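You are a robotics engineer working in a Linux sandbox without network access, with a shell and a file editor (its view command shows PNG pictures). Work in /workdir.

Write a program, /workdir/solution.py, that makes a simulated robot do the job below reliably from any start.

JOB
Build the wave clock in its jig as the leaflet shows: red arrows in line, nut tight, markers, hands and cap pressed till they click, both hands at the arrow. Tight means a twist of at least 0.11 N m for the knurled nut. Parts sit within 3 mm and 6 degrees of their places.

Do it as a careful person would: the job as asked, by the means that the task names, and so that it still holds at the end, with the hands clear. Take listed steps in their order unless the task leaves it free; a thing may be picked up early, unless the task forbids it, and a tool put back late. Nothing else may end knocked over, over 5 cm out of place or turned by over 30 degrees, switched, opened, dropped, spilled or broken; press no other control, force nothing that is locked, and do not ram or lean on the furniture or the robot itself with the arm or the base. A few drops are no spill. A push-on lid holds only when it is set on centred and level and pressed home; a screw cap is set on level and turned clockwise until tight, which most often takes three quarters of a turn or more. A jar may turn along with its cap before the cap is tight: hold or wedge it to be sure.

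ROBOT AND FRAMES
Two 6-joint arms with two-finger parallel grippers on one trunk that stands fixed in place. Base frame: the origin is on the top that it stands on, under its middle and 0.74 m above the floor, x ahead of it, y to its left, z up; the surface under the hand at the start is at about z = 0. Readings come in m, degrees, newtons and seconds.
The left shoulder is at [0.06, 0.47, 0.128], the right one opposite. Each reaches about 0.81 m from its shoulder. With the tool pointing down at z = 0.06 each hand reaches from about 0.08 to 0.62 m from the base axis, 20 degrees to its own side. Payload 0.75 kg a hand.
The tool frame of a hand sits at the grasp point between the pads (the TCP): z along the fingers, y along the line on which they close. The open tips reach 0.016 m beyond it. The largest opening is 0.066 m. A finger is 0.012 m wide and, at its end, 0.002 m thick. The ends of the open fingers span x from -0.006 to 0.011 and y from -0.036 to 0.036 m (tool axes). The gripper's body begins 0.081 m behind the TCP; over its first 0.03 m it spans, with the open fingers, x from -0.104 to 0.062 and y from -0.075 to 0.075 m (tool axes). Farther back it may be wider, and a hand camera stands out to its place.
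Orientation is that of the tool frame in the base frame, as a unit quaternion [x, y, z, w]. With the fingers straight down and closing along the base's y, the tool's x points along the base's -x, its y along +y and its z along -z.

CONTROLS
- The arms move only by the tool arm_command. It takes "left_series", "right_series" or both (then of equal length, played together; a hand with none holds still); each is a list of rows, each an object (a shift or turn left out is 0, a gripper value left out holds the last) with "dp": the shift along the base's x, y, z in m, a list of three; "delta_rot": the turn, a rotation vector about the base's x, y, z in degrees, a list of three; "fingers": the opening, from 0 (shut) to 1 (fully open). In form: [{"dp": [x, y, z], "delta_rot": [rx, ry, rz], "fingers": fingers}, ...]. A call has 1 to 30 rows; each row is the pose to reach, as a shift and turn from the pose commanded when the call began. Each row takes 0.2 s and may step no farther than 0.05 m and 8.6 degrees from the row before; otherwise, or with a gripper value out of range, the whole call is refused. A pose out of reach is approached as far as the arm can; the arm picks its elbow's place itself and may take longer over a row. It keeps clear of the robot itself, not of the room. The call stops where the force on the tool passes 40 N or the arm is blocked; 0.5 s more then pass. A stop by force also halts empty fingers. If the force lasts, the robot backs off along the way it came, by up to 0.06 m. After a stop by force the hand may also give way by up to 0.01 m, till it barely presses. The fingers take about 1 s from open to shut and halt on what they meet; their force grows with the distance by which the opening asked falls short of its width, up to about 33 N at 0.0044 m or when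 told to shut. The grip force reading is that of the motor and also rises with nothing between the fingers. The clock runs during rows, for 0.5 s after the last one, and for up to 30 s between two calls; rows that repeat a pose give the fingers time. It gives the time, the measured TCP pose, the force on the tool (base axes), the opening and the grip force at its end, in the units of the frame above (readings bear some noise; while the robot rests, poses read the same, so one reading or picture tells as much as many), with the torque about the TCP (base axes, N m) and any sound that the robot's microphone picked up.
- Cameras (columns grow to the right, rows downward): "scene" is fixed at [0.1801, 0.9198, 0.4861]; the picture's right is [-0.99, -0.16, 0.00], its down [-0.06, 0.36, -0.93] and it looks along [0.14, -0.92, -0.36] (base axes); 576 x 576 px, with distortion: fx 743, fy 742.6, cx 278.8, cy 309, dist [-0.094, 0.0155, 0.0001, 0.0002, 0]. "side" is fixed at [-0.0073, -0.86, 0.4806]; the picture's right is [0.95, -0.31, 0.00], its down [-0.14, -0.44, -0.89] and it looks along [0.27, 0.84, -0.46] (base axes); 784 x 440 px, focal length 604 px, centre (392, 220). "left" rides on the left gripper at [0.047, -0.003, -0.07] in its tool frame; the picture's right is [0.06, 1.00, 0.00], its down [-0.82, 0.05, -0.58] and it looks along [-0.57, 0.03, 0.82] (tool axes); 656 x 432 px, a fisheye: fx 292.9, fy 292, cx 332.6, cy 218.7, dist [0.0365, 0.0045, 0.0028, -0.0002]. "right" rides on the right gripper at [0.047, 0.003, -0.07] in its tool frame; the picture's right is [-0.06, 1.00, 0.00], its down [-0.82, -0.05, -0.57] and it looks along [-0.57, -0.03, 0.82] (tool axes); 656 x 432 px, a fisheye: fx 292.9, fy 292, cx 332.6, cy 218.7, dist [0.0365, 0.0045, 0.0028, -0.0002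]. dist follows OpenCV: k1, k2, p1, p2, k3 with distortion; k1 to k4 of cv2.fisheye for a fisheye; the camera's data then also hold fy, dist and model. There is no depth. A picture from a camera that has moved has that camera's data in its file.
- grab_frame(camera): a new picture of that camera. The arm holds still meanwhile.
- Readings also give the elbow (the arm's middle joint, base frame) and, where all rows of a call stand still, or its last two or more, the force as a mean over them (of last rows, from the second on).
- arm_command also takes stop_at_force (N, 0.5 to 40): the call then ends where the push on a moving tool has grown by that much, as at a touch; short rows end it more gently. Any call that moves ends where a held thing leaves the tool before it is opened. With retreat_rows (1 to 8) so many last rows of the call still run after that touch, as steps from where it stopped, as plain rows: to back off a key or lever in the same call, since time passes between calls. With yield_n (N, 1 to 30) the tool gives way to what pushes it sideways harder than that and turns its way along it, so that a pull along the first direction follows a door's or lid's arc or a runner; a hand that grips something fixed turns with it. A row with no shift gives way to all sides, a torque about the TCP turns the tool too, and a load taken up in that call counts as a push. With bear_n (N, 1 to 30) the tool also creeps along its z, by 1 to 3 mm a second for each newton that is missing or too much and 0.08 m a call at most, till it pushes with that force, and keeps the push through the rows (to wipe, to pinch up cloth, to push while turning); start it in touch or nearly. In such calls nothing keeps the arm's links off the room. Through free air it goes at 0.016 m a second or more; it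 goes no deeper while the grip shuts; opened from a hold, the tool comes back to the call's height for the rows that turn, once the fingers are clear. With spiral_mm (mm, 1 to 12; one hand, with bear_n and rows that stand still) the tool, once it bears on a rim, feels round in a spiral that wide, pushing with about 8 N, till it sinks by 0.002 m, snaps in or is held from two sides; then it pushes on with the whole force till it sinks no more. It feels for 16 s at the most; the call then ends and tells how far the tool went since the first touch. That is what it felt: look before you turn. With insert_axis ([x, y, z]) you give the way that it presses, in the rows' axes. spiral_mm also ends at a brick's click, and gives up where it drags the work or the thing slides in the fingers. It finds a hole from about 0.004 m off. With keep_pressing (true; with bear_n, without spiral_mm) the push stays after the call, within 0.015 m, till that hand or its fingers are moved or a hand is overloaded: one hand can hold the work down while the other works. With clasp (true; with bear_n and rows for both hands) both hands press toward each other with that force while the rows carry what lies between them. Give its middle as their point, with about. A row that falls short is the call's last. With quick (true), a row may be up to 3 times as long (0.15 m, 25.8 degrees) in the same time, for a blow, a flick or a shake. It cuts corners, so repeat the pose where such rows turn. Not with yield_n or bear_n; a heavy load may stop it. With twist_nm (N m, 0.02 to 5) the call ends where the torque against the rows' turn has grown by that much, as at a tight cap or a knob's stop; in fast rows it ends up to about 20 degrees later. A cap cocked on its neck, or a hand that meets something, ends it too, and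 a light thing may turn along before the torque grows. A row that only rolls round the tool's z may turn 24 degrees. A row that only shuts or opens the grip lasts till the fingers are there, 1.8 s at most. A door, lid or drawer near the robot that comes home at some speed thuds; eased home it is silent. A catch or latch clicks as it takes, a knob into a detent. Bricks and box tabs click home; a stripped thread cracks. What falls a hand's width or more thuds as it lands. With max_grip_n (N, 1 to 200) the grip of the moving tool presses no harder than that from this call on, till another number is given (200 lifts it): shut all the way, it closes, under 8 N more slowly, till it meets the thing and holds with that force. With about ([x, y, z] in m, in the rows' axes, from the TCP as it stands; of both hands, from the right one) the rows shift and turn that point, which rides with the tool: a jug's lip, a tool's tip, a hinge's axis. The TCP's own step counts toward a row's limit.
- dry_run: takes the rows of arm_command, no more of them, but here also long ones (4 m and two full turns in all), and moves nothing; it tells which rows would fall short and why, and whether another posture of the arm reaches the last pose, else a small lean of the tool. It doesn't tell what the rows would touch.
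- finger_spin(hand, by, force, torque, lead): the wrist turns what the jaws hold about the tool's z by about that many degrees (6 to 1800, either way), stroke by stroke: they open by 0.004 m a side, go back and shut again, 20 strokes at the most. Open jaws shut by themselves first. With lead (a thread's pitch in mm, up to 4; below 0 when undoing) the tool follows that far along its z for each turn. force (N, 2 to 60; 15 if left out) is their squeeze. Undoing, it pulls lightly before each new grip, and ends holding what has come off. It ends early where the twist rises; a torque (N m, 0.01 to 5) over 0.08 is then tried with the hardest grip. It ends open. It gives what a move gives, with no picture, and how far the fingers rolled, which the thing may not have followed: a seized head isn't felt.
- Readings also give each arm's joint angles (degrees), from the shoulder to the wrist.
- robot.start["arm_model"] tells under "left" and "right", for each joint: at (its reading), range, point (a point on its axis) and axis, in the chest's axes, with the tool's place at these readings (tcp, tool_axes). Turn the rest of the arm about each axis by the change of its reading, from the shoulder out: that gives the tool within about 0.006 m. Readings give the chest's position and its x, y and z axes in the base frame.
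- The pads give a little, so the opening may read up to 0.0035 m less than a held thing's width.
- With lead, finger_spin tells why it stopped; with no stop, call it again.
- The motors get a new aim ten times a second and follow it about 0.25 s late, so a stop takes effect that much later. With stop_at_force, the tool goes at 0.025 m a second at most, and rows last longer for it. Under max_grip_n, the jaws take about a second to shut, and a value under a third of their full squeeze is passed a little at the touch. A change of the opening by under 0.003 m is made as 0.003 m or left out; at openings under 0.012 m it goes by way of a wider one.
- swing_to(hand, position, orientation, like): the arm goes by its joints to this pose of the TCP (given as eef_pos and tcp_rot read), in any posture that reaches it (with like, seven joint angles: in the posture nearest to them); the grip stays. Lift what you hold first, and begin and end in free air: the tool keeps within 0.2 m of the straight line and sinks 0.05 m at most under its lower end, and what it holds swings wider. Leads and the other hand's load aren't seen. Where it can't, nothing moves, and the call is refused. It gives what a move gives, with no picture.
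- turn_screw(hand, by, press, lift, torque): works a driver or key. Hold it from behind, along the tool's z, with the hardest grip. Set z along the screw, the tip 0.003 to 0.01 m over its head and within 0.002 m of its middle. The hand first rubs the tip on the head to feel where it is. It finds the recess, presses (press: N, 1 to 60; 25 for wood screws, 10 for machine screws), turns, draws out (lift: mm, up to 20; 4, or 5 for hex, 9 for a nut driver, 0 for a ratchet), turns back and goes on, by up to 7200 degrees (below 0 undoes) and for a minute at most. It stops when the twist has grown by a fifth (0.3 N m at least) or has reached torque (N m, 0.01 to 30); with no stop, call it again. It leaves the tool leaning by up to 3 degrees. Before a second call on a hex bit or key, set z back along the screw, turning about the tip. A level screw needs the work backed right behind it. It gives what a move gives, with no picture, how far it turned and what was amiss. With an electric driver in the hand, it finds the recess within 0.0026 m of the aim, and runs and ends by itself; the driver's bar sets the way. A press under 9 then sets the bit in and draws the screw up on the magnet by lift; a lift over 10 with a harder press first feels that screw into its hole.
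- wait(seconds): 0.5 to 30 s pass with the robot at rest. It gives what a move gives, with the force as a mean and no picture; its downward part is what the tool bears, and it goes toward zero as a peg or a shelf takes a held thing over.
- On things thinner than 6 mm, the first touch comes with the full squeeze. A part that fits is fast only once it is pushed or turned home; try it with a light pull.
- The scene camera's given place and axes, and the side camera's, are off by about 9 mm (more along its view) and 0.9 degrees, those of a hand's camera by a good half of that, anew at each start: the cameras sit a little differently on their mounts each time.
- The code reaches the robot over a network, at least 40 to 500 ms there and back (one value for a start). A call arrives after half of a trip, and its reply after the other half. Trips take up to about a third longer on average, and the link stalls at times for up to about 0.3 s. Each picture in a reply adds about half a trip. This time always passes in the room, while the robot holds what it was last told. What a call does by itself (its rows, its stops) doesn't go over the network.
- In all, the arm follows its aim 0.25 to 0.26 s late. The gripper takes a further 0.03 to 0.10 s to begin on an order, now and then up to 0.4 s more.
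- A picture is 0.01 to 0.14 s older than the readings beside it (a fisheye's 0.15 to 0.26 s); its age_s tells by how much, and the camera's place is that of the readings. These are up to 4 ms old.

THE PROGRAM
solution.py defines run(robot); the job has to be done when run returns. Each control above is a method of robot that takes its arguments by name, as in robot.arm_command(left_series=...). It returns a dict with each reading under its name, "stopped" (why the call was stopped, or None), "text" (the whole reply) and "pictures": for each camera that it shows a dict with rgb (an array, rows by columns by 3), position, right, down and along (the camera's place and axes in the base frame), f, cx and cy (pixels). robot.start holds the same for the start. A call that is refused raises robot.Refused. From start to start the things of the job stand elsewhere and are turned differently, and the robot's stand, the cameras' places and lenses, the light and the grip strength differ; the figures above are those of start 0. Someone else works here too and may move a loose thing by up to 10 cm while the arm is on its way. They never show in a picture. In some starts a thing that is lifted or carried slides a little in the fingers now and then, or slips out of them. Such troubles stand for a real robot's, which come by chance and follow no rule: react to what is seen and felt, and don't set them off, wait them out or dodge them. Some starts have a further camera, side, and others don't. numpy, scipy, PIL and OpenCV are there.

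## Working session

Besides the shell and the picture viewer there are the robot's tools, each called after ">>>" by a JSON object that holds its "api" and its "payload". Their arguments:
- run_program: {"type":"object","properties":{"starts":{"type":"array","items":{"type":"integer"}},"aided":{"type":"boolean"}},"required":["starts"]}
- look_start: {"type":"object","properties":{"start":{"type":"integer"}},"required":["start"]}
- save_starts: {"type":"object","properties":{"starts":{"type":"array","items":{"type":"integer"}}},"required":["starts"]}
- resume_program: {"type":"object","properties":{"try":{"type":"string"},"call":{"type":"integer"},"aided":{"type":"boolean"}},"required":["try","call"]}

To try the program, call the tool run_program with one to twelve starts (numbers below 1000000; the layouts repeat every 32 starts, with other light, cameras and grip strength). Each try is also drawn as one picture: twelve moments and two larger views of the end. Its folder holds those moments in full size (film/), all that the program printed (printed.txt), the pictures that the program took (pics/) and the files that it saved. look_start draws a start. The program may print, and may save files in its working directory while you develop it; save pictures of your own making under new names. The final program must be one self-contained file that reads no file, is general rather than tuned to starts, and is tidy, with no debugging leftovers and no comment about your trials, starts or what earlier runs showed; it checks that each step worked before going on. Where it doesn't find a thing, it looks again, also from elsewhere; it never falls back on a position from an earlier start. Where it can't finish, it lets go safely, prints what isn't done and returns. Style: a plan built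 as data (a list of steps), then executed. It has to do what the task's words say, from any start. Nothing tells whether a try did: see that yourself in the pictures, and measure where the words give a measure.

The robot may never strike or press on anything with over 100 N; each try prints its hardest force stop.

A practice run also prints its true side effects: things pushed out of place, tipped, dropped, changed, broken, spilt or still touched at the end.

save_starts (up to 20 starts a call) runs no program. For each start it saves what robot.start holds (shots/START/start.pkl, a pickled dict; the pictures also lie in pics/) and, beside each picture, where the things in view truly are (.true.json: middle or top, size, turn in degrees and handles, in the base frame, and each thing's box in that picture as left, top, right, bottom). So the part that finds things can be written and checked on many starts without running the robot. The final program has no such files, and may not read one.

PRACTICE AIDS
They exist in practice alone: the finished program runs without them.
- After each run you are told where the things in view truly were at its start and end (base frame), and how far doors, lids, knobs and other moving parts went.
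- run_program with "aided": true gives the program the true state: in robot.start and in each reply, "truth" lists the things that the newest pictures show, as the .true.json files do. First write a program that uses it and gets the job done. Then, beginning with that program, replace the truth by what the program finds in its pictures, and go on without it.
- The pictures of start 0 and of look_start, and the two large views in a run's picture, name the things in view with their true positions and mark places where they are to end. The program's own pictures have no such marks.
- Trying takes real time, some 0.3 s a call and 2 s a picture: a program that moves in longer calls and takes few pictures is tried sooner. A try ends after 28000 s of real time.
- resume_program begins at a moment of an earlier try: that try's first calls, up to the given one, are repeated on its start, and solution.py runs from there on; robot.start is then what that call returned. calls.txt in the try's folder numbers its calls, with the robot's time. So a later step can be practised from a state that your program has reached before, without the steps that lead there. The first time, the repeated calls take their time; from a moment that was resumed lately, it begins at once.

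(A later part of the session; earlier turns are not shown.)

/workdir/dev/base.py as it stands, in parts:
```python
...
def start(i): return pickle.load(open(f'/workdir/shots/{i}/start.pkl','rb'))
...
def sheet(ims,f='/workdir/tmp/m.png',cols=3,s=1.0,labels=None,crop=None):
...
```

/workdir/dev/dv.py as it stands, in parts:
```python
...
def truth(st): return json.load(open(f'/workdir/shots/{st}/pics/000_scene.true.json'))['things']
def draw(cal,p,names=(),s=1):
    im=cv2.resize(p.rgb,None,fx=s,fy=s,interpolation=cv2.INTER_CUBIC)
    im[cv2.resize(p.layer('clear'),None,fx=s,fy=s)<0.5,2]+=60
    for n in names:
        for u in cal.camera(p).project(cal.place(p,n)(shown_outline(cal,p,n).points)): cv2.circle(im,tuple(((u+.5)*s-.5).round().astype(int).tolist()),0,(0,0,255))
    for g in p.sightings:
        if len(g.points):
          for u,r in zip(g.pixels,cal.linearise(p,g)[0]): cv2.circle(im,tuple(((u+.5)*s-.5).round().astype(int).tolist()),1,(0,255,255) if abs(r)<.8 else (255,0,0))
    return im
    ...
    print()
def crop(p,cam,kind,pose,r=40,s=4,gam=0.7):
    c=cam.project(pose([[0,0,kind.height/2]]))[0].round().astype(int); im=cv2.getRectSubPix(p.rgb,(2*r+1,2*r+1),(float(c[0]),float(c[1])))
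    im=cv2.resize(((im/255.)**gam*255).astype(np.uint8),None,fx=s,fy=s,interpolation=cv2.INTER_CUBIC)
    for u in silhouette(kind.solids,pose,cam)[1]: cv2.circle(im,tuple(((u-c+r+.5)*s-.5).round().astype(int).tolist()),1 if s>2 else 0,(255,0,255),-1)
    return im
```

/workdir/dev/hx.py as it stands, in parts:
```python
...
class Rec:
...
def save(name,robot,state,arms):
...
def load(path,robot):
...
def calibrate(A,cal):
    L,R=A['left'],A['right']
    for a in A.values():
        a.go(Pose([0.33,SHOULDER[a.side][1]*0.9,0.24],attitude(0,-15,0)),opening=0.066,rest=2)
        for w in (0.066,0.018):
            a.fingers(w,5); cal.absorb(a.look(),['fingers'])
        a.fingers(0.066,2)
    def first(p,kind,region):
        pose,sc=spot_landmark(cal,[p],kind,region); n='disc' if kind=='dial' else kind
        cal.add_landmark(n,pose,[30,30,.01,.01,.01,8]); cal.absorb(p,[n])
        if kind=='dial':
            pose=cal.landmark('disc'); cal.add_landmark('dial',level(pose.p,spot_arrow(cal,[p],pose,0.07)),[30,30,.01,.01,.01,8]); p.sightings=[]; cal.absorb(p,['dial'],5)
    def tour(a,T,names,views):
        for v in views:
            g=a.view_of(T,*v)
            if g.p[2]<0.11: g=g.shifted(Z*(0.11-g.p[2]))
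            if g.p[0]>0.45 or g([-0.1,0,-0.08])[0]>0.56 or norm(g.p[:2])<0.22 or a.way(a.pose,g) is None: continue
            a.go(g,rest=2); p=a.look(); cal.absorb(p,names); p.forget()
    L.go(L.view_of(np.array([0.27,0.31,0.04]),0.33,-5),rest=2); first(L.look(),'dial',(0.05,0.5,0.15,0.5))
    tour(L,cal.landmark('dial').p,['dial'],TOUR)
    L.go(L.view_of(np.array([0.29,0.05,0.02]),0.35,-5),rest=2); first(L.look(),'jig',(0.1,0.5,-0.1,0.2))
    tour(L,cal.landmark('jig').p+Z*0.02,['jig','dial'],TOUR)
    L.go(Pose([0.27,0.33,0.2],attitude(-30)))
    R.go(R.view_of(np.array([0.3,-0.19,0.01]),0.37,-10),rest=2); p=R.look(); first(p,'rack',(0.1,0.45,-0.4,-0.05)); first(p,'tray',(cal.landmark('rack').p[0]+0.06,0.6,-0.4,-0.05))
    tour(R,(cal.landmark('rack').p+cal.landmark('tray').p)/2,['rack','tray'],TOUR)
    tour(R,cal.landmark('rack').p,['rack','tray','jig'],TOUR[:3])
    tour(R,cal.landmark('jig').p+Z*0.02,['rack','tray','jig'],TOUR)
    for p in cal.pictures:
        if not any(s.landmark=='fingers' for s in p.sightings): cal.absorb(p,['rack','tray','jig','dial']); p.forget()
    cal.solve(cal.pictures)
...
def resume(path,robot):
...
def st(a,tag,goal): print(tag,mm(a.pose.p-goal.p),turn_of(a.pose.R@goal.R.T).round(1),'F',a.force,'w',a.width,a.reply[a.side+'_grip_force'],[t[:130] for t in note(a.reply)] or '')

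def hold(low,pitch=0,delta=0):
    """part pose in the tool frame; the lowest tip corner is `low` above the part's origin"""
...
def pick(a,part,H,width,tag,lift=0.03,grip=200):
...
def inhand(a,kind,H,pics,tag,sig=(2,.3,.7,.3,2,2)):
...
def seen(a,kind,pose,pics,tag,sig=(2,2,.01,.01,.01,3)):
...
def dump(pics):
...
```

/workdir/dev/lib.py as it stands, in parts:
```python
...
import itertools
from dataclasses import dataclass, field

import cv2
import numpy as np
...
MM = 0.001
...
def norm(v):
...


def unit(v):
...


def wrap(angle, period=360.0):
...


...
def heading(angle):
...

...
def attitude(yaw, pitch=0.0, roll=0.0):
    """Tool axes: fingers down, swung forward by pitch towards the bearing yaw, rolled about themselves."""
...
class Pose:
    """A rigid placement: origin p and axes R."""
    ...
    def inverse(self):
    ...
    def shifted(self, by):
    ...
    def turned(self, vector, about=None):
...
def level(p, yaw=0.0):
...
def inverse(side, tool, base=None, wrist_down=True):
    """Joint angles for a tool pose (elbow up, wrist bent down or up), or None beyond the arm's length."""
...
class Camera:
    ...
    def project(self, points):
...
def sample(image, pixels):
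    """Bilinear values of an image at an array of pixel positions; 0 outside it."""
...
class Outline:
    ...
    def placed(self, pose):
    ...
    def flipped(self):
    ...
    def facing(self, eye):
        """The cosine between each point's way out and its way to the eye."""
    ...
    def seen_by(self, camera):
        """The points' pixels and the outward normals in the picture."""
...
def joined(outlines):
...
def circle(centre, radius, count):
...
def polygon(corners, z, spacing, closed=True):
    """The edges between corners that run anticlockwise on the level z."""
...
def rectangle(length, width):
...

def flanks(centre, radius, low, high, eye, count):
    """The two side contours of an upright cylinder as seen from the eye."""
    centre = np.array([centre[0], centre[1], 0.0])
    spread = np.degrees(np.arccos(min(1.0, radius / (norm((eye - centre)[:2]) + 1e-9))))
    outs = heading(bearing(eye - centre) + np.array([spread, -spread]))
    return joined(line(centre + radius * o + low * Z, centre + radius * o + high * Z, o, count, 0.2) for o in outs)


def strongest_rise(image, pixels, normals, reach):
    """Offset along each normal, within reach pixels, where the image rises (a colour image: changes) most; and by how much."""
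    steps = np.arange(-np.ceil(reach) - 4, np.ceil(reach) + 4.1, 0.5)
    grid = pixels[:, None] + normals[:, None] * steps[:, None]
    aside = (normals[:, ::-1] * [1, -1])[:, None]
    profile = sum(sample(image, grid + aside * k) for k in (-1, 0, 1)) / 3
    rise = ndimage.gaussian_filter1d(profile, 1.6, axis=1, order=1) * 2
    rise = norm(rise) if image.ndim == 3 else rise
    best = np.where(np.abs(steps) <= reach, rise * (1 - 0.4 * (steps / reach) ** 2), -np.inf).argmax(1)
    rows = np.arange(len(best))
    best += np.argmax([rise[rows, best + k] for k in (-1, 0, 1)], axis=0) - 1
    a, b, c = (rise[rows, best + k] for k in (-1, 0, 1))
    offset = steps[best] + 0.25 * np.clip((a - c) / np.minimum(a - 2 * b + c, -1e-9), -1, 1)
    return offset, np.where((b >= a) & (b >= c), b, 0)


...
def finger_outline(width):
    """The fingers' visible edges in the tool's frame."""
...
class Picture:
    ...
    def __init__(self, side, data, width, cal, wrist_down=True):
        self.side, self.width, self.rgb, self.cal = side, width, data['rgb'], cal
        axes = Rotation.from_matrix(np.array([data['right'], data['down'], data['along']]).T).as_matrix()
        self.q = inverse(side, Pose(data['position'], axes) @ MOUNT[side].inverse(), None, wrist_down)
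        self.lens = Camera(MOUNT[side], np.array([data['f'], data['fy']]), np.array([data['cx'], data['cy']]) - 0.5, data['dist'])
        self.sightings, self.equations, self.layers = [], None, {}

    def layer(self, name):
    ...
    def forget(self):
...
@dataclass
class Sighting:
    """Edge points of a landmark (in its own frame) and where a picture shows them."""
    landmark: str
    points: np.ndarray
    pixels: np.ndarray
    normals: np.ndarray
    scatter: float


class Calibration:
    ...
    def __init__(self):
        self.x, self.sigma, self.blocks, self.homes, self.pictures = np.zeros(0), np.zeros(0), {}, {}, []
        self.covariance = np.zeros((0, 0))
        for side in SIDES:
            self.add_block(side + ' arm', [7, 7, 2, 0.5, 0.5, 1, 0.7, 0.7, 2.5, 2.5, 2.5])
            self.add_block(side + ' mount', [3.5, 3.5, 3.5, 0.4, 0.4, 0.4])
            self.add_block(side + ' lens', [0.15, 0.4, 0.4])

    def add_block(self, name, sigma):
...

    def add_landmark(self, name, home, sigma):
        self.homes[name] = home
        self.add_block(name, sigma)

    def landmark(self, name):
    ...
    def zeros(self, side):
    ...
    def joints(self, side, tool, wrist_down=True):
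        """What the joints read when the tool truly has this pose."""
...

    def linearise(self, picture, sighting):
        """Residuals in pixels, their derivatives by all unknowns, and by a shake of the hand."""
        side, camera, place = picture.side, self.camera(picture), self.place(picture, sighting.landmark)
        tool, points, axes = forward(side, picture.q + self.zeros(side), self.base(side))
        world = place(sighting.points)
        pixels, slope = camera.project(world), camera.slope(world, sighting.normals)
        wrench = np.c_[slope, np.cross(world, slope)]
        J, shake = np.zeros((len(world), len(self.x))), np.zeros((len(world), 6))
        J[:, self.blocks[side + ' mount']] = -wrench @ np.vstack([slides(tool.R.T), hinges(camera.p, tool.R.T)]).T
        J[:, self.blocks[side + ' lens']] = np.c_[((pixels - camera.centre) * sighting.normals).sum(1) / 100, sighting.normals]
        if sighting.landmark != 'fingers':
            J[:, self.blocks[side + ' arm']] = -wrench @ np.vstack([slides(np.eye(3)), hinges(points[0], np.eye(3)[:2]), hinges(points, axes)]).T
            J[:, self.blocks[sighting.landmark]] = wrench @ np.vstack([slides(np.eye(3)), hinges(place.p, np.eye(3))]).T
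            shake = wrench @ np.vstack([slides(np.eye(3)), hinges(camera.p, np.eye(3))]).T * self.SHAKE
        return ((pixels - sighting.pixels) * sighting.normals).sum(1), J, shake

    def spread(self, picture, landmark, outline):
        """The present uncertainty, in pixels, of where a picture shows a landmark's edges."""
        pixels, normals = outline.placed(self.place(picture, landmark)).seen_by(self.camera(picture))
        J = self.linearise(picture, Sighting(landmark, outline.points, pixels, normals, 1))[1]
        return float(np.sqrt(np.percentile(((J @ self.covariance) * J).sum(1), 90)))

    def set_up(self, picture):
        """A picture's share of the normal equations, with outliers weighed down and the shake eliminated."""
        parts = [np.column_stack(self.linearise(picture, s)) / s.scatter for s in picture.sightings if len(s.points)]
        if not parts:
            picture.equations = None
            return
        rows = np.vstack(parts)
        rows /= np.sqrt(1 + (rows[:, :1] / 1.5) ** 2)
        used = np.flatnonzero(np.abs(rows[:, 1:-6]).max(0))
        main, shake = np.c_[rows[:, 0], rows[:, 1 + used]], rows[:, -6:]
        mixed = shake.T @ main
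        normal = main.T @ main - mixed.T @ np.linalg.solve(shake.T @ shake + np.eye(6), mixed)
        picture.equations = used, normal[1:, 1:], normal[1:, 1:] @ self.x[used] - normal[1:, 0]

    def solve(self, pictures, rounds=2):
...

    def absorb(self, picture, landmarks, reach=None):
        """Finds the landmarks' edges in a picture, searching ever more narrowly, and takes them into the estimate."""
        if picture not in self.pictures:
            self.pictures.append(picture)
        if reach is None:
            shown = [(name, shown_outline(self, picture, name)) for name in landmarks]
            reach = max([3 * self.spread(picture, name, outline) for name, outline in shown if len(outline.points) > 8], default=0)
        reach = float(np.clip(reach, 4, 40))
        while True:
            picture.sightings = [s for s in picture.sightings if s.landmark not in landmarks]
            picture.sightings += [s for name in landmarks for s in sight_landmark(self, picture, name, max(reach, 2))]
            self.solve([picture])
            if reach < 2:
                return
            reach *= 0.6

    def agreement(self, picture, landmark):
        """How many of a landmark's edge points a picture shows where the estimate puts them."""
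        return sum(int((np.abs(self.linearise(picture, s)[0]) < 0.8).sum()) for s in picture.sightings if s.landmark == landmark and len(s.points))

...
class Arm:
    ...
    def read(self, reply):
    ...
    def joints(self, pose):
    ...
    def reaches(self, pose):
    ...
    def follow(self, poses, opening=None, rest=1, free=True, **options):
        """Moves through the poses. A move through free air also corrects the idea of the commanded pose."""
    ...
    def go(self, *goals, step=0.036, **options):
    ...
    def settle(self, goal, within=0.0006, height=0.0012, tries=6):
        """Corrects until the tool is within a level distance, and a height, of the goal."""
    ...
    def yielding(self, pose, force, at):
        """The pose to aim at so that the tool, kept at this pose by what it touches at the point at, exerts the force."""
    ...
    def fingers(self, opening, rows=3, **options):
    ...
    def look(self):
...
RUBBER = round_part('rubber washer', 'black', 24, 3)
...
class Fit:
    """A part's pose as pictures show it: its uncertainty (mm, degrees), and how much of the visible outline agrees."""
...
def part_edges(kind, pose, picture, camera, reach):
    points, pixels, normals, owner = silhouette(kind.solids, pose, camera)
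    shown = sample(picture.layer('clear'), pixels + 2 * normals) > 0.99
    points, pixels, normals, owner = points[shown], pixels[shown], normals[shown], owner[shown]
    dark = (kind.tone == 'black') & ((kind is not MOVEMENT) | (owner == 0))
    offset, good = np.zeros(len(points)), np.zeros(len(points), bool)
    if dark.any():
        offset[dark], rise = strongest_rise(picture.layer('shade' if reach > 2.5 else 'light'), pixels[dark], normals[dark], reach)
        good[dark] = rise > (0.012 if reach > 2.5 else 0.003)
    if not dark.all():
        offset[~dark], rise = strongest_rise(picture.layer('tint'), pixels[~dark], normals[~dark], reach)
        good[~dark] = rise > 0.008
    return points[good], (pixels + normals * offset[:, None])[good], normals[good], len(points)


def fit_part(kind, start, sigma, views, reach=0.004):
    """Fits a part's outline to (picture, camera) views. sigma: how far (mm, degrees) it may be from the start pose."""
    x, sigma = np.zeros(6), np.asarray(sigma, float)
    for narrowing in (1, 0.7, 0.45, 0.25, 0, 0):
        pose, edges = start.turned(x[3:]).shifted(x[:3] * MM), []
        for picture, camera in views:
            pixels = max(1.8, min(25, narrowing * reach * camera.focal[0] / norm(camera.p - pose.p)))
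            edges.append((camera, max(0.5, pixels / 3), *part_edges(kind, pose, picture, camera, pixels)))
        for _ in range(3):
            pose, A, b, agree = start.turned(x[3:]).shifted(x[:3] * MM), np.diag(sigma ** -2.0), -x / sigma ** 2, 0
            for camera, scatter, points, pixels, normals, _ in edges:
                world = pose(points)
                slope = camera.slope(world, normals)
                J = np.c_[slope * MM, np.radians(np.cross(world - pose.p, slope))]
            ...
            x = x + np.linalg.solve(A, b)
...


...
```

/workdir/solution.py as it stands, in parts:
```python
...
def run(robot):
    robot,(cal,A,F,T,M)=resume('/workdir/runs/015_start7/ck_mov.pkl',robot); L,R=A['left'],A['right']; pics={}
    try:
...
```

```bash
cd /workdir; cp dev/lib.py dev/lib_old.py; cat > src/d_landmarks.py <<'E'


# ---------------------------------------------------------------- the jig, the trays and the dial

JIG_RADIUS, JIG_FLOOR, TAB_END, TAB_HALF = 0.1147, 0.006, 0.1497, 0.0247
POCKET_INNER, POCKET_OUTER, POCKET_FLOOR, POCKET_TOP = 0.0288, 0.035, 0.030, 0.036
POSTS, POST_TOP = 0.1 * heading(-15.0 + 60 * np.arange(6)), 0.049
BOARDS = {'rack': (0.1596, 0.1196, 0.012), 'tray': (0.2494, 0.0994, 0.008)}
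RACK_HOLES = np.array([[x, y, 0.012] for x in (-0.06, -0.02, 0.02, 0.06) for y in (-0.04, 0, 0.04)])
BAR_TOP, LEAFLET_LENGTH = 0.016, 0.42
DIAL_RADIUS, DIAL_THICKNESS, HOLE_RING, STAND_HEIGHT = 0.110, 0.006, 0.09625, 0.040
HOURS = range(1, 13)


def dial_hole(hour):
    """An hour's hole in the dial's frame, whose origin is the middle of the face and whose x is the arrow."""
    return HOLE_RING * heading(-30.0 * hour)


def hole_radius(hour):
    return 0.00325 if hour % 3 else 0.00425


# A shape gives a thing's edges as seen from an eye (both in its own frame), each with the sort of step it shows.

def finger_shape(width, eye):
    return [(finger_outline(width), 'dark')]


def dial_shape(eye, hours=HOURS, centre=True):
    rim = circle([0, 0, 0], DIAL_RADIUS, 120)
    holes = [circle(dial_hole(hour), hole_radius(hour), 12) for hour in hours] + [circle([0, 0, 0], 0.00433, 12)] * centre
    return [(rim[rim.facing(eye) < 0], 'rim'), (joined(holes), 'hole')]


def slab_shape(top, thickness, eye):
    side_seen = top.facing(eye) * thickness / norm(top.points - eye)
    return [(top[side_seen <= 0.001], 'board'), (top[side_seen > 0.001], 'crease')]


def board_shape(name, eye):
    length, breadth, thickness = BOARDS[name]
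    return slab_shape(polygon(rectangle(length, breadth), thickness, 0.006), thickness, eye)


def jig_shape(eye, turned=True, pocket=True):
    """The jig's base; with turned also its tab, and with pocket the walls that take the movement."""
    top, walls = circle([0, 0, JIG_FLOOR], JIG_RADIUS, 120), []
    if turned:
        tab = [(JIG_RADIUS, -TAB_HALF), (TAB_END, -TAB_HALF), (TAB_END, TAB_HALF), (JIG_RADIUS, TAB_HALF)]
        top = top[top.points[:, 0] < JIG_RADIUS * 0.965] + polygon(tab, JIG_FLOOR, 0.006, False)
    if turned and pocket:
        outer, inner = (polygon([(w, 0.014), (w, w), (-w, w), (-w, -w), (w, -w), (w, -0.014)], POCKET_TOP, 0.006, False) for w in (POCKET_OUTER, POCKET_INNER))
        walls = outer + inner.flipped()
        walls = [(walls[walls.facing(eye) < 0], 'wall')]
    return slab_shape(top, JIG_FLOOR, eye) + walls


def shown_sets(shape, place, picture, camera):
    for outline, sort in shape(place.inverse()(camera.p)):
        points = place(outline.points)
        shown = (sample(picture.layer('clear'), camera.project(points)) > 0.99) & (norm(points - camera.p) < 0.55)
        yield (outline if sort == 'dark' else outline[shown]), sort


def shape_edges(shape, place, picture, camera, reach):
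    """Looks for a shape's edges within reach pixels of where they are expected."""
    light, bench, wood, clear = (picture.layer(name) for name in ('light', 'bench', 'wood', 'clear'))
    coarse, found, shown = reach > 5, [(np.zeros((0, 3)), np.zeros((0, 2)), np.zeros((0, 2)))], 0
    for outline, sort in shown_sets(shape, place, picture, camera):
        if len(outline.points) == 0 or (coarse and sort in ('hole', 'wall')):
            continue
        pixels, normals = outline.placed(place).seen_by(camera)
        if sort in ('board', 'crease'):
            image, least = (bench - wood, 0.1) if coarse else (-picture.layer('warmth'), 0.01)
        elif sort == 'rim':
            image, least = (bench + wood, 0.1) if coarse else (-light, 0.015)
        else:
            image, least = (picture.layer('shade'), 0.02) if coarse else (light, 0.008)
        offset, rise = strongest_rise(image, pixels, normals, reach)
        pixels = pixels + normals * offset[:, None]
        inner, outer = pixels - 3.5 * normals, pixels + 3.5 * normals
        good = rise > least
        if sort == 'dark':
            good &= sample(light, inner) < 0.3 * sample(light, outer)
        else:
            good &= np.minimum(sample(clear, inner), sample(clear, outer)) > 0.99
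        if sort == 'board' or (sort == 'crease' and coarse):
            good &= np.minimum(sample(wood, inner), sample(bench, outer)) > 0.5
        elif sort == 'crease':
            good &= np.minimum(sample(wood, inner), sample(wood, pixels + 3 * normals)) > 0.5
        elif sort == 'rim':
            good &= sample(wood, inner) < 0.5
        elif sort == 'hole':
            good &= sample(light, pixels - 2 * normals) < 0.6 * sample(light, outer)
        found.append((outline.points[good], pixels[good], normals[good]))
        shown += len(good)
    return Edges(*map(np.concatenate, zip(*found)), shown, max(0.4, reach / 5))


def top_view(cal, pictures, image_of, z, step=0.004):
    """The mean of a layer over pictures, laid out on the level z; with the places of its cells."""
    cells = np.stack(np.meshgrid(np.arange(-0.1, 0.8, step), np.arange(-0.6, 0.6, step), [z], indexing='ij'), -1)[:, :, 0]
    total, count = np.zeros(cells.shape[:2], np.float32), np.zeros(cells.shape[:2], np.float32)
    for picture in pictures:
        camera = cal.camera(picture)
        pixels = camera.project(cells)
        clear = sample(picture.layer('clear'), pixels) * (unit(camera.p - cells)[..., 2] > 0.5)
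        total += clear * sample(image_of(picture), pixels)
        count += clear
    return total / np.maximum(count, 1), cells


def spot_landmark(cal, pictures, name, allowed):
    """The rough pose at which a landmark best fits the pictures, among the cells that are allowed; and how well, from 0 to 1."""
    grid = np.stack(np.meshgrid(*[np.arange(-56, 57) * 0.004] * 2, [0], indexing='ij'), -1)[:, :, 0]
    if name in ('dial', 'leaflet'):
        view, cells = top_view(cal, pictures, lambda p: (1 - p.layer('wood')) * (p.layer('light') > 0.04) - 2 * p.layer('bench'), STAND_HEIGHT * (name == 'dial'))
    else:
        view, cells = top_view(cal, pictures, lambda p: p.layer('wood') - p.layer('bench'), 0.01)
    best = (-1, None)
    for yaw in {'dial': [0], 'jig': [0], 'leaflet': range(-24, 25, 3)}.get(name, range(-134, -45, 4)):
        x, y, _ = level([0, 0, 0], yaw).inverse()(grid).transpose(2, 0, 1)
        if name in BOARDS:
            outside = np.maximum(np.abs(x) - BOARDS[name][0] / 2, np.abs(y) - BOARDS[name][1] / 2)
        elif name == 'leaflet':
            outside = np.where(x < 0.03, np.maximum(-x, np.abs(y) - LEAFLET_LENGTH / 2), 1)
        else:
            outside = np.hypot(x, y) - (DIAL_RADIUS if name == 'dial' else JIG_RADIUS)
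        inner, ring = outside < 0, (outside > 0) & (outside < 0.016)
        score = cv2.filter2D(view, -1, (inner / inner.sum() - 0.7 * ring / ring.sum()).astype(np.float32), borderType=cv2.BORDER_CONSTANT) / 1.7
        at = np.unravel_index(np.where(allowed(cells), score, -9).argmax(), score.shape)
        if score[at] > best[0]:
            best = score[at], level(cells[at] * [1, 1, 0] + Z * (name == 'dial') * (STAND_HEIGHT + DIAL_THICKNESS), yaw)
    return best[1], best[0]


def spot_arrow(cal, pictures, centre, radius):
    """The bearing, from a centre, of the red arrow that lies about radius away on the centre's level."""
    angles, radii = np.arange(0, 360, 1.0), radius + np.linspace(-0.012, 0.012, 13)
    cells = centre + heading(angles)[:, None] * radii[:, None]
    votes = np.zeros(len(angles))
    for picture in pictures:
        red, blue = sample(picture.layer('hue'), cal.camera(picture).project(cells)).transpose(2, 0, 1)
        votes += ((red > 1.5) & (red - blue > 1.5)).sum(1)
    votes = ndimage.gaussian_filter1d(votes, 3, mode='wrap')
    return wrap(angles[votes.argmax()]) if votes.max() > 1 else None
E
python3 - <<'E'
s=open('/workdir/src/c_calibration.py').read()
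s=s.replace('''class Sighting:
    """Edge points of a landmark (in its own frame) and where a picture shows them."""
    landmark: str
    points: np.ndarray
    pixels: np.ndarray
    normals: np.ndarray
    scatter: float
''','''class Edges:
    """Points on a thing's edges (in its own frame), where a picture shows them, and how many were looked for."""
    points: np.ndarray
    pixels: np.ndarray
    normals: np.ndarray
    sought: int
    scatter: float
''')
s=s.replace("self.x, self.sigma, self.blocks, self.homes, self.pictures = np.zeros(0), np.zeros(0), {}, {}, []\n        self.covariance = np.zeros((0, 0))","self.x, self.sigma, self.covariance = np.zeros(0), np.zeros(0), np.zeros((0, 0))\n        self.blocks, self.homes, self.shapes, self.pictures = {}, {}, {}, []")
s=s.replace('''    def add_landmark(self, name, home, sigma):
        self.homes[name] = home
        self.add_block(name, sigma)
''','''    def add_landmark(self, name, shape, home, shift=30.0, swivel=8.0, rise=0.01):
        """Starts a landmark, or starts it anew after it has moved; what it has taught so far is kept."""
        if name in self.blocks:
            for table in (self.blocks, self.homes, self.shapes, *(picture.sightings for picture in self.pictures)):
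                if name in table:
                    table[name, len(self.x)] = table.pop(name)
        self.homes[name], self.shapes[name] = home, shape
        self.add_block(name, [shift, shift, rise, rise / 5, rise / 5, swivel])
''')
s=s.replace('''    def linearise(self, picture, sighting):
        """Residuals in pixels, their derivatives by all unknowns, and by a shake of the hand."""
        side, camera, place = picture.side, self.camera(picture), self.place(picture, sighting.landmark)''','''    def shape(self, picture, landmark):
        return partial(finger_shape, picture.width) if landmark == 'fingers' else self.shapes[landmark]

    def linearise(self, picture, landmark, edges):
        """Residuals in pixels, their derivatives by all unknowns, and by a shake of the hand."""
        side, camera, place = picture.side, self.camera(picture), self.place(picture, landmark)''')
s=s.replace("sighting.landmark","landmark").replace("sighting.points","edges.points").replace("sighting.normals","edges.normals").replace("sighting.pixels","edges.pixels")
s=s[:s.index("    def spread(")]+'''    def spread(self, picture, landmark):
        """The present uncertainty, in pixels, of where a picture shows a landmark's edges."""
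        place, camera = self.place(picture, landmark), self.camera(picture)
        outline = joined(outline for outline, _ in shown_sets(self.shape(picture, landmark), place, picture, camera))
        if len(outline.points) < 8:
            return 0.0
        J = self.linearise(picture, landmark, Edges(outline.points, *outline.placed(place).seen_by(camera), 0, 1))[1]
        return float(np.sqrt(np.percentile(((J @ self.covariance) * J).sum(1), 90)))

'''+s[s.index("    def set_up("):s.index("    def absorb(")].replace("parts = [np.column_stack(self.linearise(picture, s)) / s.scatter for s in picture.sightings if len(s.points)]","parts = [np.column_stack(self.linearise(picture, name, edges)) / edges.scatter for name, edges in picture.sightings.items() if len(edges.points)]")+'''    def absorb(self, picture, landmarks, reach=None):
        """Finds the landmarks' edges in a picture, searching ever more narrowly, and takes them into the estimate."""
        if picture not in self.pictures:
            self.pictures.append(picture)
        reach = float(np.clip(reach or 3 * max(self.spread(picture, name) for name in landmarks), 4, 40))
        while True:
            for name in landmarks:
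                picture.sightings[name] = shape_edges(self.shape(picture, name), self.place(picture, name), picture, self.camera(picture), max(reach, 2))
            self.solve([picture])
            if reach < 2:
                return
            reach *= 0.6

    def agreement(self, landmark, pictures):
        """How many of a landmark's edge points the pictures show where the estimate puts them, and how many were looked for."""
        sightings = [(p, p.sightings[landmark]) for p in pictures if landmark in p.sightings]
        agreeing = sum(int((np.abs(self.linearise(p, landmark, edges)[0]) < 0.8).sum()) for p, edges in sightings if len(edges.points))
        return agreeing, sum(edges.sought for _, edges in sightings)
'''
open('/workdir/src/c_calibration.py','w').write(s)
s=open('/workdir/src/b_camera.py').read()
s=s.replace("self.sightings, self.equations, self.layers = [], None, {}","self.sightings, self.equations, self.layers = {}, None, {}")
s=s[:s.index("def flanks(")]+s[s.index("def strongest_rise("):]
open('/workdir/src/b_camera.py','w').write(s)
s=open('/workdir/src/a_geometry.py').read()
s=s.replace("from dataclasses import dataclass, field\n","from dataclasses import dataclass, field\nfrom functools import partial\n")
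open('/workdir/src/a_geometry.py','w').write(s)
s=open('/workdir/src/f_parts.py').read()
s=s.replace("    return points[good], (pixels + normals * offset[:, None])[good], normals[good], len(points)\n","    return Edges(points[good], (pixels + normals * offset[:, None])[good], normals[good], len(points), max(0.5, reach / 3))\n")
s=s[:s.index("def fit_part(")]+'''def fit_pose(edges_of, start, sigma, views, reach):
    """Fits a thing's edges to (picture, camera) views. sigma: how far (mm, degrees) it may be from the start pose."""
    x, sigma = np.zeros(6), np.asarray(sigma, float)
    for narrowing in (1, 0.7, 0.45, 0.25, 0, 0):
        pose = start.turned(x[3:]).shifted(x[:3] * MM)
        found = [(camera, edges_of(pose, picture, camera, np.clip(narrowing * reach * camera.focal[0] / norm(camera.p - pose.p), 1.8, 25))) for picture, camera in views]
        for _ in range(3):
            pose, A, b, agree = start.turned(x[3:]).shifted(x[:3] * MM), np.diag(sigma ** -2.0), -x / sigma ** 2, 0
            for camera, edges in found:
                world = pose(edges.points)
                slope = camera.slope(world, edges.normals)
                J = np.c_[slope * MM, np.radians(np.cross(world - pose.p, slope))]
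                miss = ((camera.project(world) - edges.pixels) * edges.normals).sum(1)
                weight = 0.3 / (edges.scatter ** 2 + miss ** 2)
                A, b, agree = A + J.T @ (J * weight[:, None]), b - J.T @ (weight * miss), agree + (np.abs(miss) < 0.9).sum()
            x = x + np.linalg.solve(A, b)
    sought = sum(edges.sought for _, edges in found)
    return Fit(start.turned(x[3:]).shifted(x[:3] * MM), np.sqrt(np.diag(np.linalg.inv(A))), agree / max(sought, 1), int(agree))


def fit_part(kind, start, sigma, views, reach=0.004):
    return fit_pose(partial(part_edges, kind), start, sigma, views, reach)


def fit_shape(shape, start, sigma, views, reach=0.004):
    return fit_pose(partial(shape_edges, shape), start, sigma, views, reach)
'''
open('/workdir/src/f_parts.py','w').write(s)
s=open('/workdir/dev/hx.py').read()
old=s[s.index("    def first(p,kind,region):"):s.index("    def tour(")]
s=s.replace(old,'''    def first(p,kind,region):
        pose,sc=spot_landmark(cal,[p],kind,lambda c:(c[...,0]>region[0])&(c[...,0]<region[1])&(c[...,1]>region[2])&(c[...,1]<region[3]))
        if kind in BOARDS: cal.add_landmark(kind,partial(board_shape,kind),pose); cal.absorb(p,[kind]); return
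        pose=fit_shape(partial(dial_shape,hours=(),centre=False) if kind=='dial' else partial(jig_shape,turned=False),pose,(20,20,.01,.01,.01,.01),[(p,cal.camera(p))],0.02).pose
        yaw=spot_arrow(cal,[p],pose.p+Z*0.006*(kind=='jig'),0.07 if kind=='dial' else 0.13); print(kind,sc,pose.p,yaw)
        cal.add_landmark(kind,dial_shape if kind=='dial' else jig_shape,level(pose.p,yaw)); cal.absorb(p,[kind],8)
''').replace("if not any(s.landmark=='fingers' for s in p.sightings):","if 'fingers' not in p.sightings:")
open('/workdir/dev/hx.py','w').write(s)
s=open('/workdir/dev/dv.py').read()
s=s[:s.index("def draw(")]+'''def draw_shape(p,cam,shape,pose,s=1):
    im=cv2.resize(p.rgb,None,fx=s,fy=s,interpolation=cv2.INTER_CUBIC)
    for o,_ in shown_sets(shape,pose,p,cam):
        for u in cam.project(pose(o.points)): cv2.circle(im,tuple(((u+.5)*s-.5).round().astype(int).tolist()),0,(255,0,0))
    e=shape_edges(shape,pose,p,cam,2)
    for u in e.pixels: cv2.circle(im,tuple(((u+.5)*s-.5).round().astype(int).tolist()),0,(0,255,255))
    return im
def report(cal):
    for n,b in cal.blocks.items():
        if n in cal.homes: l=cal.landmark(n); print(n,(l.p*1000).round(1),round(l.yaw,2),cal.agreement(n,cal.pictures))
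        else: print(n,cal.x[b].round(2))
'''+s[s.index("def crop("):]
open('/workdir/dev/dv.py','w').write(s)
E
sh build.sh; cat > dev/conv.py <<'E'
# converts an old checkpoint to the new landmark format
from dv import *
class Sighting: pass
lib.Sighting=Sighting
n,state=pickle.load(open('/workdir/runs/015_start7/ck_mov.pkl','rb')); cal=state[0]
cal.shapes={'disc':dial_shape,'dial':dial_shape,'jig':jig_shape,'rack':partial(board_shape,'rack'),'tray':partial(board_shape,'tray')}
for p in cal.pictures:
    names={s.landmark for s in p.sightings}; p.sightings={}
    for k in names: p.sightings[k]=shape_edges(cal.shape(p,k),cal.place(p,k),p,cal.camera(p),2)
    p.forget()
cal.solve(cal.pictures); report(cal)
pickle.dump((n,state),open('/workdir/runs/015_start7/ck_mov2.pkl','wb'))
V=cal.pictures[4:]
t=time.time(); print(*[ (x.p,x.yaw) if isinstance(x,Pose) else x for x in spot_landmark(cal,V,'leaflet',lambda c:c[...,0]>0.45)],time.time()-t)
E
cd dev; python3 conv.py
```

```text
left arm [ 0.94 -1.11 -0.4  -0.08 -0.75  0.09  0.6   0.21 -0.76 -0.75  0.84]
left mount [-4.66 -0.07 -0.39  0.1  -0.04  0.1 ]
left lens [-0.04 -0.2   0.03]
right arm [-1.76  0.75 -0.62  0.02 -0.53  0.5   0.23  0.4  -1.05 -2.81  1.26]
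right mount [1.65 1.5  0.99 0.03 0.44 0.74]
right lens [-0.05 -0.24  0.05]
disc [256. 300.  46.] 0.0 (0, 0)
dial [264.7 299.   46. ] -4.85 (1361, 1597)
jig [354.   51.1  -0. ] 0.2 (1392, 2099)
rack [ 296.8 -189.6    0. ] -89.8 (862, 956)
tray [ 439.3 -229.4    0. ] -88.05 (925, 1173)
(array([ 0.544, -0.06 ,  0.   ]), 3.0000000000000004) 0.92881095 0.5649886131286621
```

```bash
cd /workdir; cat > solution.py <<'E'
import sys; sys.path.insert(0,'/workdir/dev')
from hx import *
from dv import draw_shape,sheet
def touch(a,g,force=4,tag=''):
    P=[g.shifted(Z*h) for h in (0.004,0.002,0)]+[a.yielding(g,-Z*force*k,[0,0,.015]) for k in (.3,.6,1)]
    a.follow(P,free=False,rest=3); st(a,tag+' touch',g)
def run(robot):
    robot,(cal,A,F,T,M)=resume('/workdir/runs/015_start7/ck_mov2.pkl',robot); L,R=A['left'],A['right']; pics={}; ims=[]
    try:
        jig=cal.landmark('jig'); tray=cal.landmark('tray'); seat=jig@level([0,0,.03]); M=level(M.p*[1,1,0]+Z*.03,M.yaw)
        W=tray@level([-.09,-.025,.016]); W=level(W.p,tray.yaw+100); H=hold(-0.004,12)
        R.go(Pose([.36,-.1,.15],attitude(20)))
        H=pick(R,W,H,0.024,'rubber',0.07,6)
        g=level(M([0,0,.032]),60)@H.inverse(); R.go(g.shifted(Z*0.034),rest=2); H=inhand(R,RUBBER,H,pics,'rubber over',(2,.3,2,.3,2,.01)); g=level(M([0,0,.021]),60)@H.inverse()
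        R.settle(g.shifted(Z*0.041),0.0006); R.go(g,step=0.005,free=False); st(R,'thread',g)
        R.fingers(0.034,3); t=level(M([0,0,.019]),60)@hold(0,12).inverse(); R.go(t.shifted(Z*0.025)); R.fingers(0.013,4,max_grip_n=200); touch(R,t,4,'tamp')
        R.go(t.shifted(Z*0.07),step=0.02,rest=2); seen(R,RUBBER,level(M([0,0,.016])),pics,'rubber set',(2,2,2,.01,.01,.01))
        R.go(Pose([.3,-.2,.2],attitude(40)),opening=0.066)
        save('rubber',robot,(cal,A,F,T,M),A)
        D=cal.landmark('dial'); beta=70
        for roll in (90,-90):
            g=Pose(D.p*[1,1,0]+0.092*heading(beta)+Z*0.0665,attitude(beta+180,80,roll)); print(roll,L.joints(g))
            if L.reaches(g): break
        way=heading(beta+180.); pre=g.shifted(-way*0.055)
        L.go(pre.shifted(Z*0.12),opening=0.066); st(L,'high',pre.shifted(Z*0.12)); L.go(pre.shifted(Z*0.03)); L.settle(pre.shifted(Z*0.03),0.001); L.go(pre,step=0.01); L.settle(pre,0.001); st(L,'pre',pre)
        ims.append(L.look().rgb); ims.append(robot.grab_frame(camera='scene')['pictures']['scene']['rgb'])
        L.go(g,step=0.01,free=False); st(L,'in',g); ims.append(L.look().rgb)
        L.fingers(0,8); st(L,'shut',g); ims.append(L.look().rgb)
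        up=g.shifted(Z*0.07); L.go(up,step=0.01); L.settle(up,0.001); st(L,'up',up)
        ims.append(robot.grab_frame(camera='scene')['pictures']['scene']['rgb'])
        H=g.inverse()@level(D.p*[1,1,0]+Z*(0.0665+0.003),D.yaw).turned(np.cross(Z,way)*10,g.p)
        save('dial_held',robot,(cal,A,F,T,M,H),A)
    finally: sheet([cv2.resize(i,(560,400)) for i in ims],cols=3)
E
```

```text
(no output)
```

>>> {"api": "resume_program", "payload": {"try": "015_start7", "call": 126}}

```text
start 7: the program ran to its end; ended at 349 s after 35 calls; force stops 0; side effects: clock dial is still touched; picture: runs/017_start7/film.png
truly, at the start (base frame, m): clock movement middle [0.312, -0.411, 0.027], turned 35.0 degrees; poured clock dial middle [0.262, 0.298, 0.043], turned -95.0 degrees; rubber washer middle [0.407, -0.141, 0.018], turned -88.0 degrees; brass washer middle [0.408, -0.201, 0.017], turned -88.0 degrees; knurled nut middle [0.41, -0.261, 0.019], turned -88.0 degrees; large hour marker middle [0.095, -0.017, 0.008], turned -29.0 degrees; large hour marker middle [0.252, -0.17, 0.014], turned -90.0 degrees; large hour marker middle [0.21, -0.12, 0.008], turned -91.0 degrees; large hour marker middle [0.136, -0.248, 0.008], turned -51.0 degrees; small hour marker middle [0.292, -0.13, 0.014], turned -90.0 degrees; small hour marker middle [0.292, -0.17, 0.014], turned -90.0 degrees; small hour marker middle [0.292, -0.21, 0.014], turned -90.0 degrees; small hour marker middle [0.277, -0.317, 0.008], turned -36.0 degrees; small hour marker middle [0.394, -0.067, 0.008], turned 31.0 degrees; small hour marker middle [0.332, -0.17, 0.014], turned -90.0 degrees; small hour marker middle [0.332, -0.21, 0.014], turned -90.0 degrees
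truly, at the end (base frame, m): clock movement middle [0.359, 0.05, 0.06], turned -90.0 degrees; poured clock dial middle [0.262, 0.296, 0.118], turned -95.0 degrees; rubber washer middle [0.348, 0.05, 0.051], turned -45.0 degrees; brass washer middle [0.408, -0.201, 0.017], turned -88.0 degrees; knurled nut middle [0.41, -0.261, 0.019], turned -88.0 degrees; large hour marker middle [0.095, -0.017, 0.008], turned -29.0 degrees; large hour marker middle [0.252, -0.17, 0.014], turned -90.0 degrees; large hour marker middle [0.21, -0.12, 0.008], turned -91.0 degrees; large hour marker middle [0.136, -0.248, 0.008], turned -51.0 degrees; small hour marker middle [0.292, -0.13, 0.014], turned -90.0 degrees; small hour marker middle [0.292, -0.17, 0.014], turned -90.0 degrees; small hour marker middle [0.292, -0.21, 0.014], turned -90.0 degrees; small hour marker middle [0.277, -0.317, 0.008], turned -36.0 degrees; small hour marker middle [0.394, -0.067, 0.008], turned 31.0 degrees; small hour marker middle [0.332, -0.17, 0.014], turned -90.0 degrees; small hour marker middle [0.332, -0.21, 0.014], turned -90.0 degrees
rubber down [-0.1, -0.2, -0.4] [-0.1 -0.   0. ] F [ 0.2 -1.  -2. ] w 0.0378 0.0 
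rubber shut [-0.1, -0.0, -0.2] [-0.  -0.   0.1] F [ 0.2 -0.3 -0.5] w 0.0214 3.3 
rubber over in hand [-1.3, -0.1, 1.0] [-0.  -0.7 -0. ] sup 0.68 43
thread [-0.1, 1.4, 3.9] [ 0.5 -0.1  0.1] F [1.4 2.7 4.8] w 0.023 5.6 
tamp touch [0.1, 1.5, 4.9] [0.6 0.  0. ] F [3.  5.  7.2] w 0.0131 0.0 
rubber set seen [-0.8, -1.0, -0.6] [-0.  0.  0.] sup 0.07 5
checkpoint rubber call 148
90 [-18.683  26.31  127.282  51.448  97.216 109.729]
high [-0.3, 0.7, 0.8] [-0.1 -0.3 -0. ] F [ 0.4  0.8 -0.5] w 0.0656 0.2 
pre [-0.0, 0.5, 0.6] [-0.1 -0.3 -0.3] F [1.7 0.2 0.8] w 0.0656 0.1 
in [-0.1, 0.5, 0.5] [ 0.1 -0.1 -0.1] F [ 1.5  0.2 -1.3] w 0.0656 0.1 
shut [-0.0, 0.4, 0.6] [ 0.1 -0.1 -0.1] F [-0.3 -0.2  0.6] w 0.0058 30.0 
up [-0.4, 0.8, -0.8] [ 0.3 -0.1  0. ] F [-0.6  0.4 -3.5] w 0.0058 29.9 
checkpoint dial_held call 161
```

View /workdir/tmp/m.png

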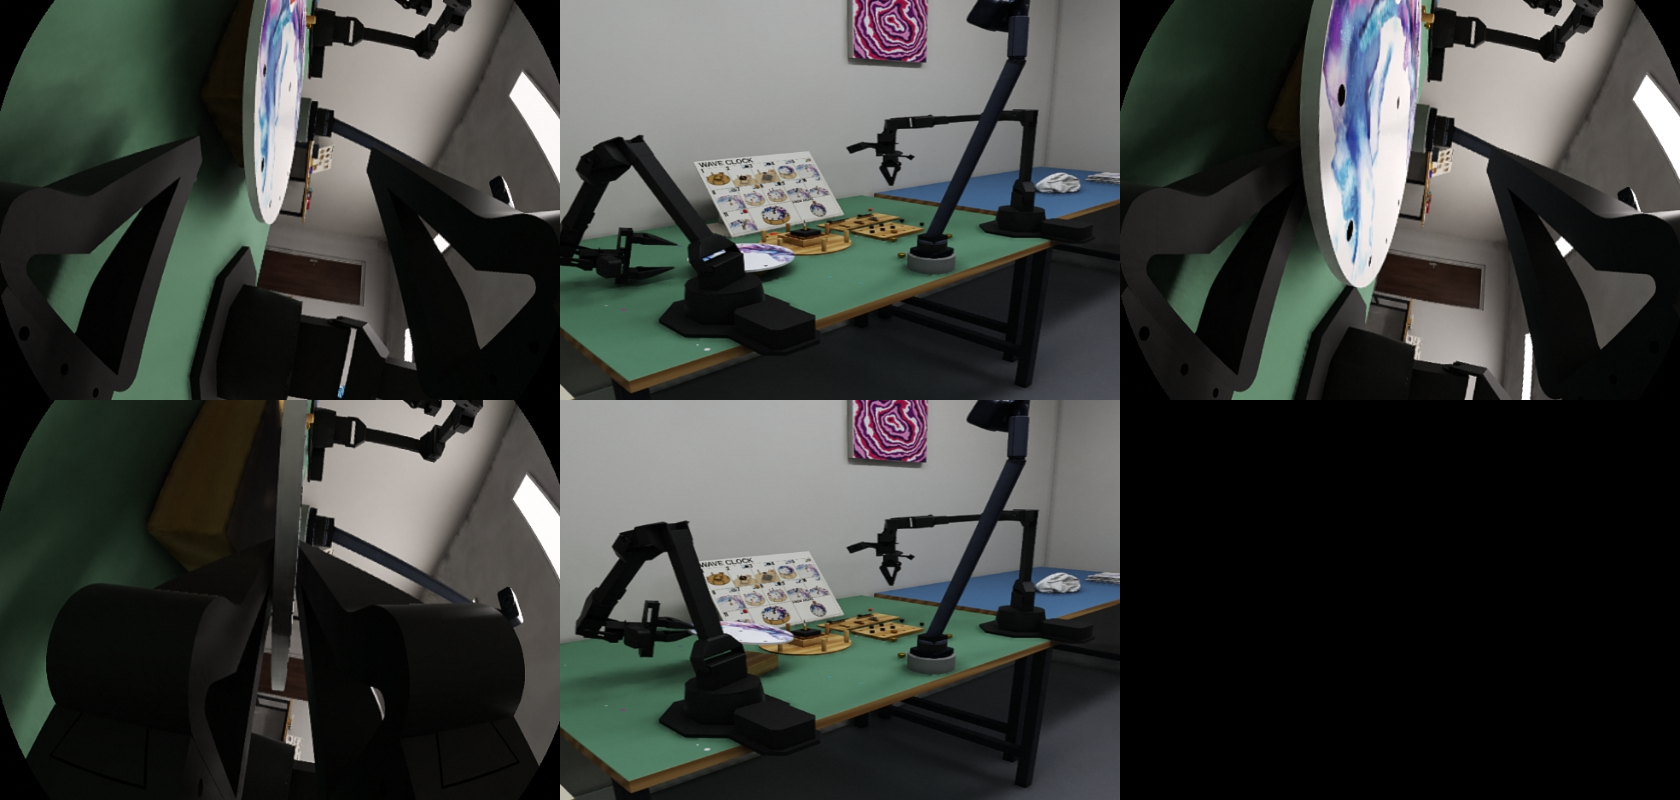

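```bash
cd /workdir; cp solution.py tmp/e017.py; cat > solution.py <<'E'
import sys; sys.path.insert(0,'/workdir/dev')
from hx import *
from dv import draw_shape,sheet
def run(robot):
    robot,(cal,A,F,T,M)=resume('/workdir/runs/015_start7/ck_mov2.pkl',robot); L,R=A['left'],A['right']; pics={}
    o=robot.grab_frame(camera='right'); print([t for t in o['truth'] if 'movement' in t['name']])
    sheet([o['pictures']['right']['rgb'],cv2.imread(sorted(__import__('glob').glob('/workdir/runs/015_start7/pics/*right.png'))[-1])[...,::-1].copy()],cols=2)
E
```

```text
(no output)
```

>>> {"api": "resume_program", "payload": {"try": "015_start7", "call": 126, "aided": true}}

```text
start 7: the program ran to its end; ended at 269 s after 1 calls; force stops 0; side effects: none; picture: runs/018_start7/film.png
truly, at the start (base frame, m): clock movement middle [0.312, -0.411, 0.027], turned 35.0 degrees; poured clock dial middle [0.262, 0.298, 0.043], turned -95.0 degrees; rubber washer middle [0.407, -0.141, 0.018], turned -88.0 degrees; brass washer middle [0.408, -0.201, 0.017], turned -88.0 degrees; knurled nut middle [0.41, -0.261, 0.019], turned -88.0 degrees; large hour marker middle [0.095, -0.017, 0.008], turned -29.0 degrees; large hour marker middle [0.252, -0.17, 0.014], turned -90.0 degrees; large hour marker middle [0.21, -0.12, 0.008], turned -91.0 degrees; large hour marker middle [0.136, -0.248, 0.008], turned -51.0 degrees; small hour marker middle [0.292, -0.13, 0.014], turned -90.0 degrees; small hour marker middle [0.292, -0.17, 0.014], turned -90.0 degrees; small hour marker middle [0.292, -0.21, 0.014], turned -90.0 degrees; small hour marker middle [0.277, -0.317, 0.008], turned -36.0 degrees; small hour marker middle [0.394, -0.067, 0.008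], turned 31.0 degrees; small hour marker middle [0.332, -0.17, 0.014], turned -90.0 degrees; small hour marker middle [0.332, -0.21, 0.014], turned -90.0 degrees
truly, at the end (base frame, m): clock movement middle [0.358, 0.05, 0.06], turned -90.0 degrees; poured clock dial middle [0.262, 0.298, 0.043], turned -95.0 degrees; rubber washer middle [0.407, -0.141, 0.018], turned -88.0 degrees; brass washer middle [0.408, -0.201, 0.017], turned -88.0 degrees; knurled nut middle [0.41, -0.261, 0.019], turned -88.0 degrees; large hour marker middle [0.095, -0.017, 0.008], turned -29.0 degrees; large hour marker middle [0.252, -0.17, 0.014], turned -90.0 degrees; large hour marker middle [0.21, -0.12, 0.008], turned -91.0 degrees; large hour marker middle [0.136, -0.248, 0.008], turned -51.0 degrees; small hour marker middle [0.292, -0.13, 0.014], turned -90.0 degrees; small hour marker middle [0.292, -0.17, 0.014], turned -90.0 degrees; small hour marker middle [0.292, -0.21, 0.014], turned -90.0 degrees; small hour marker middle [0.277, -0.317, 0.008], turned -36.0 degrees; small hour marker middle [0.394, -0.067, 0.008], turned 31.0 degrees; small hour marker middle [0.332, -0.17, 0.014], turned -90.0 degrees; small hour marker middle [0.332, -0.21, 0.014], turned -90.0 degrees
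[{'name': 'clock movement', 'centre': [0.358, 0.05, 0.06], 'size': [0.056, 0.078, 0.054], 'yaw': -90.0, 'tilt': 5, 'foot_top_z': [0.03, 0.091]}]
```

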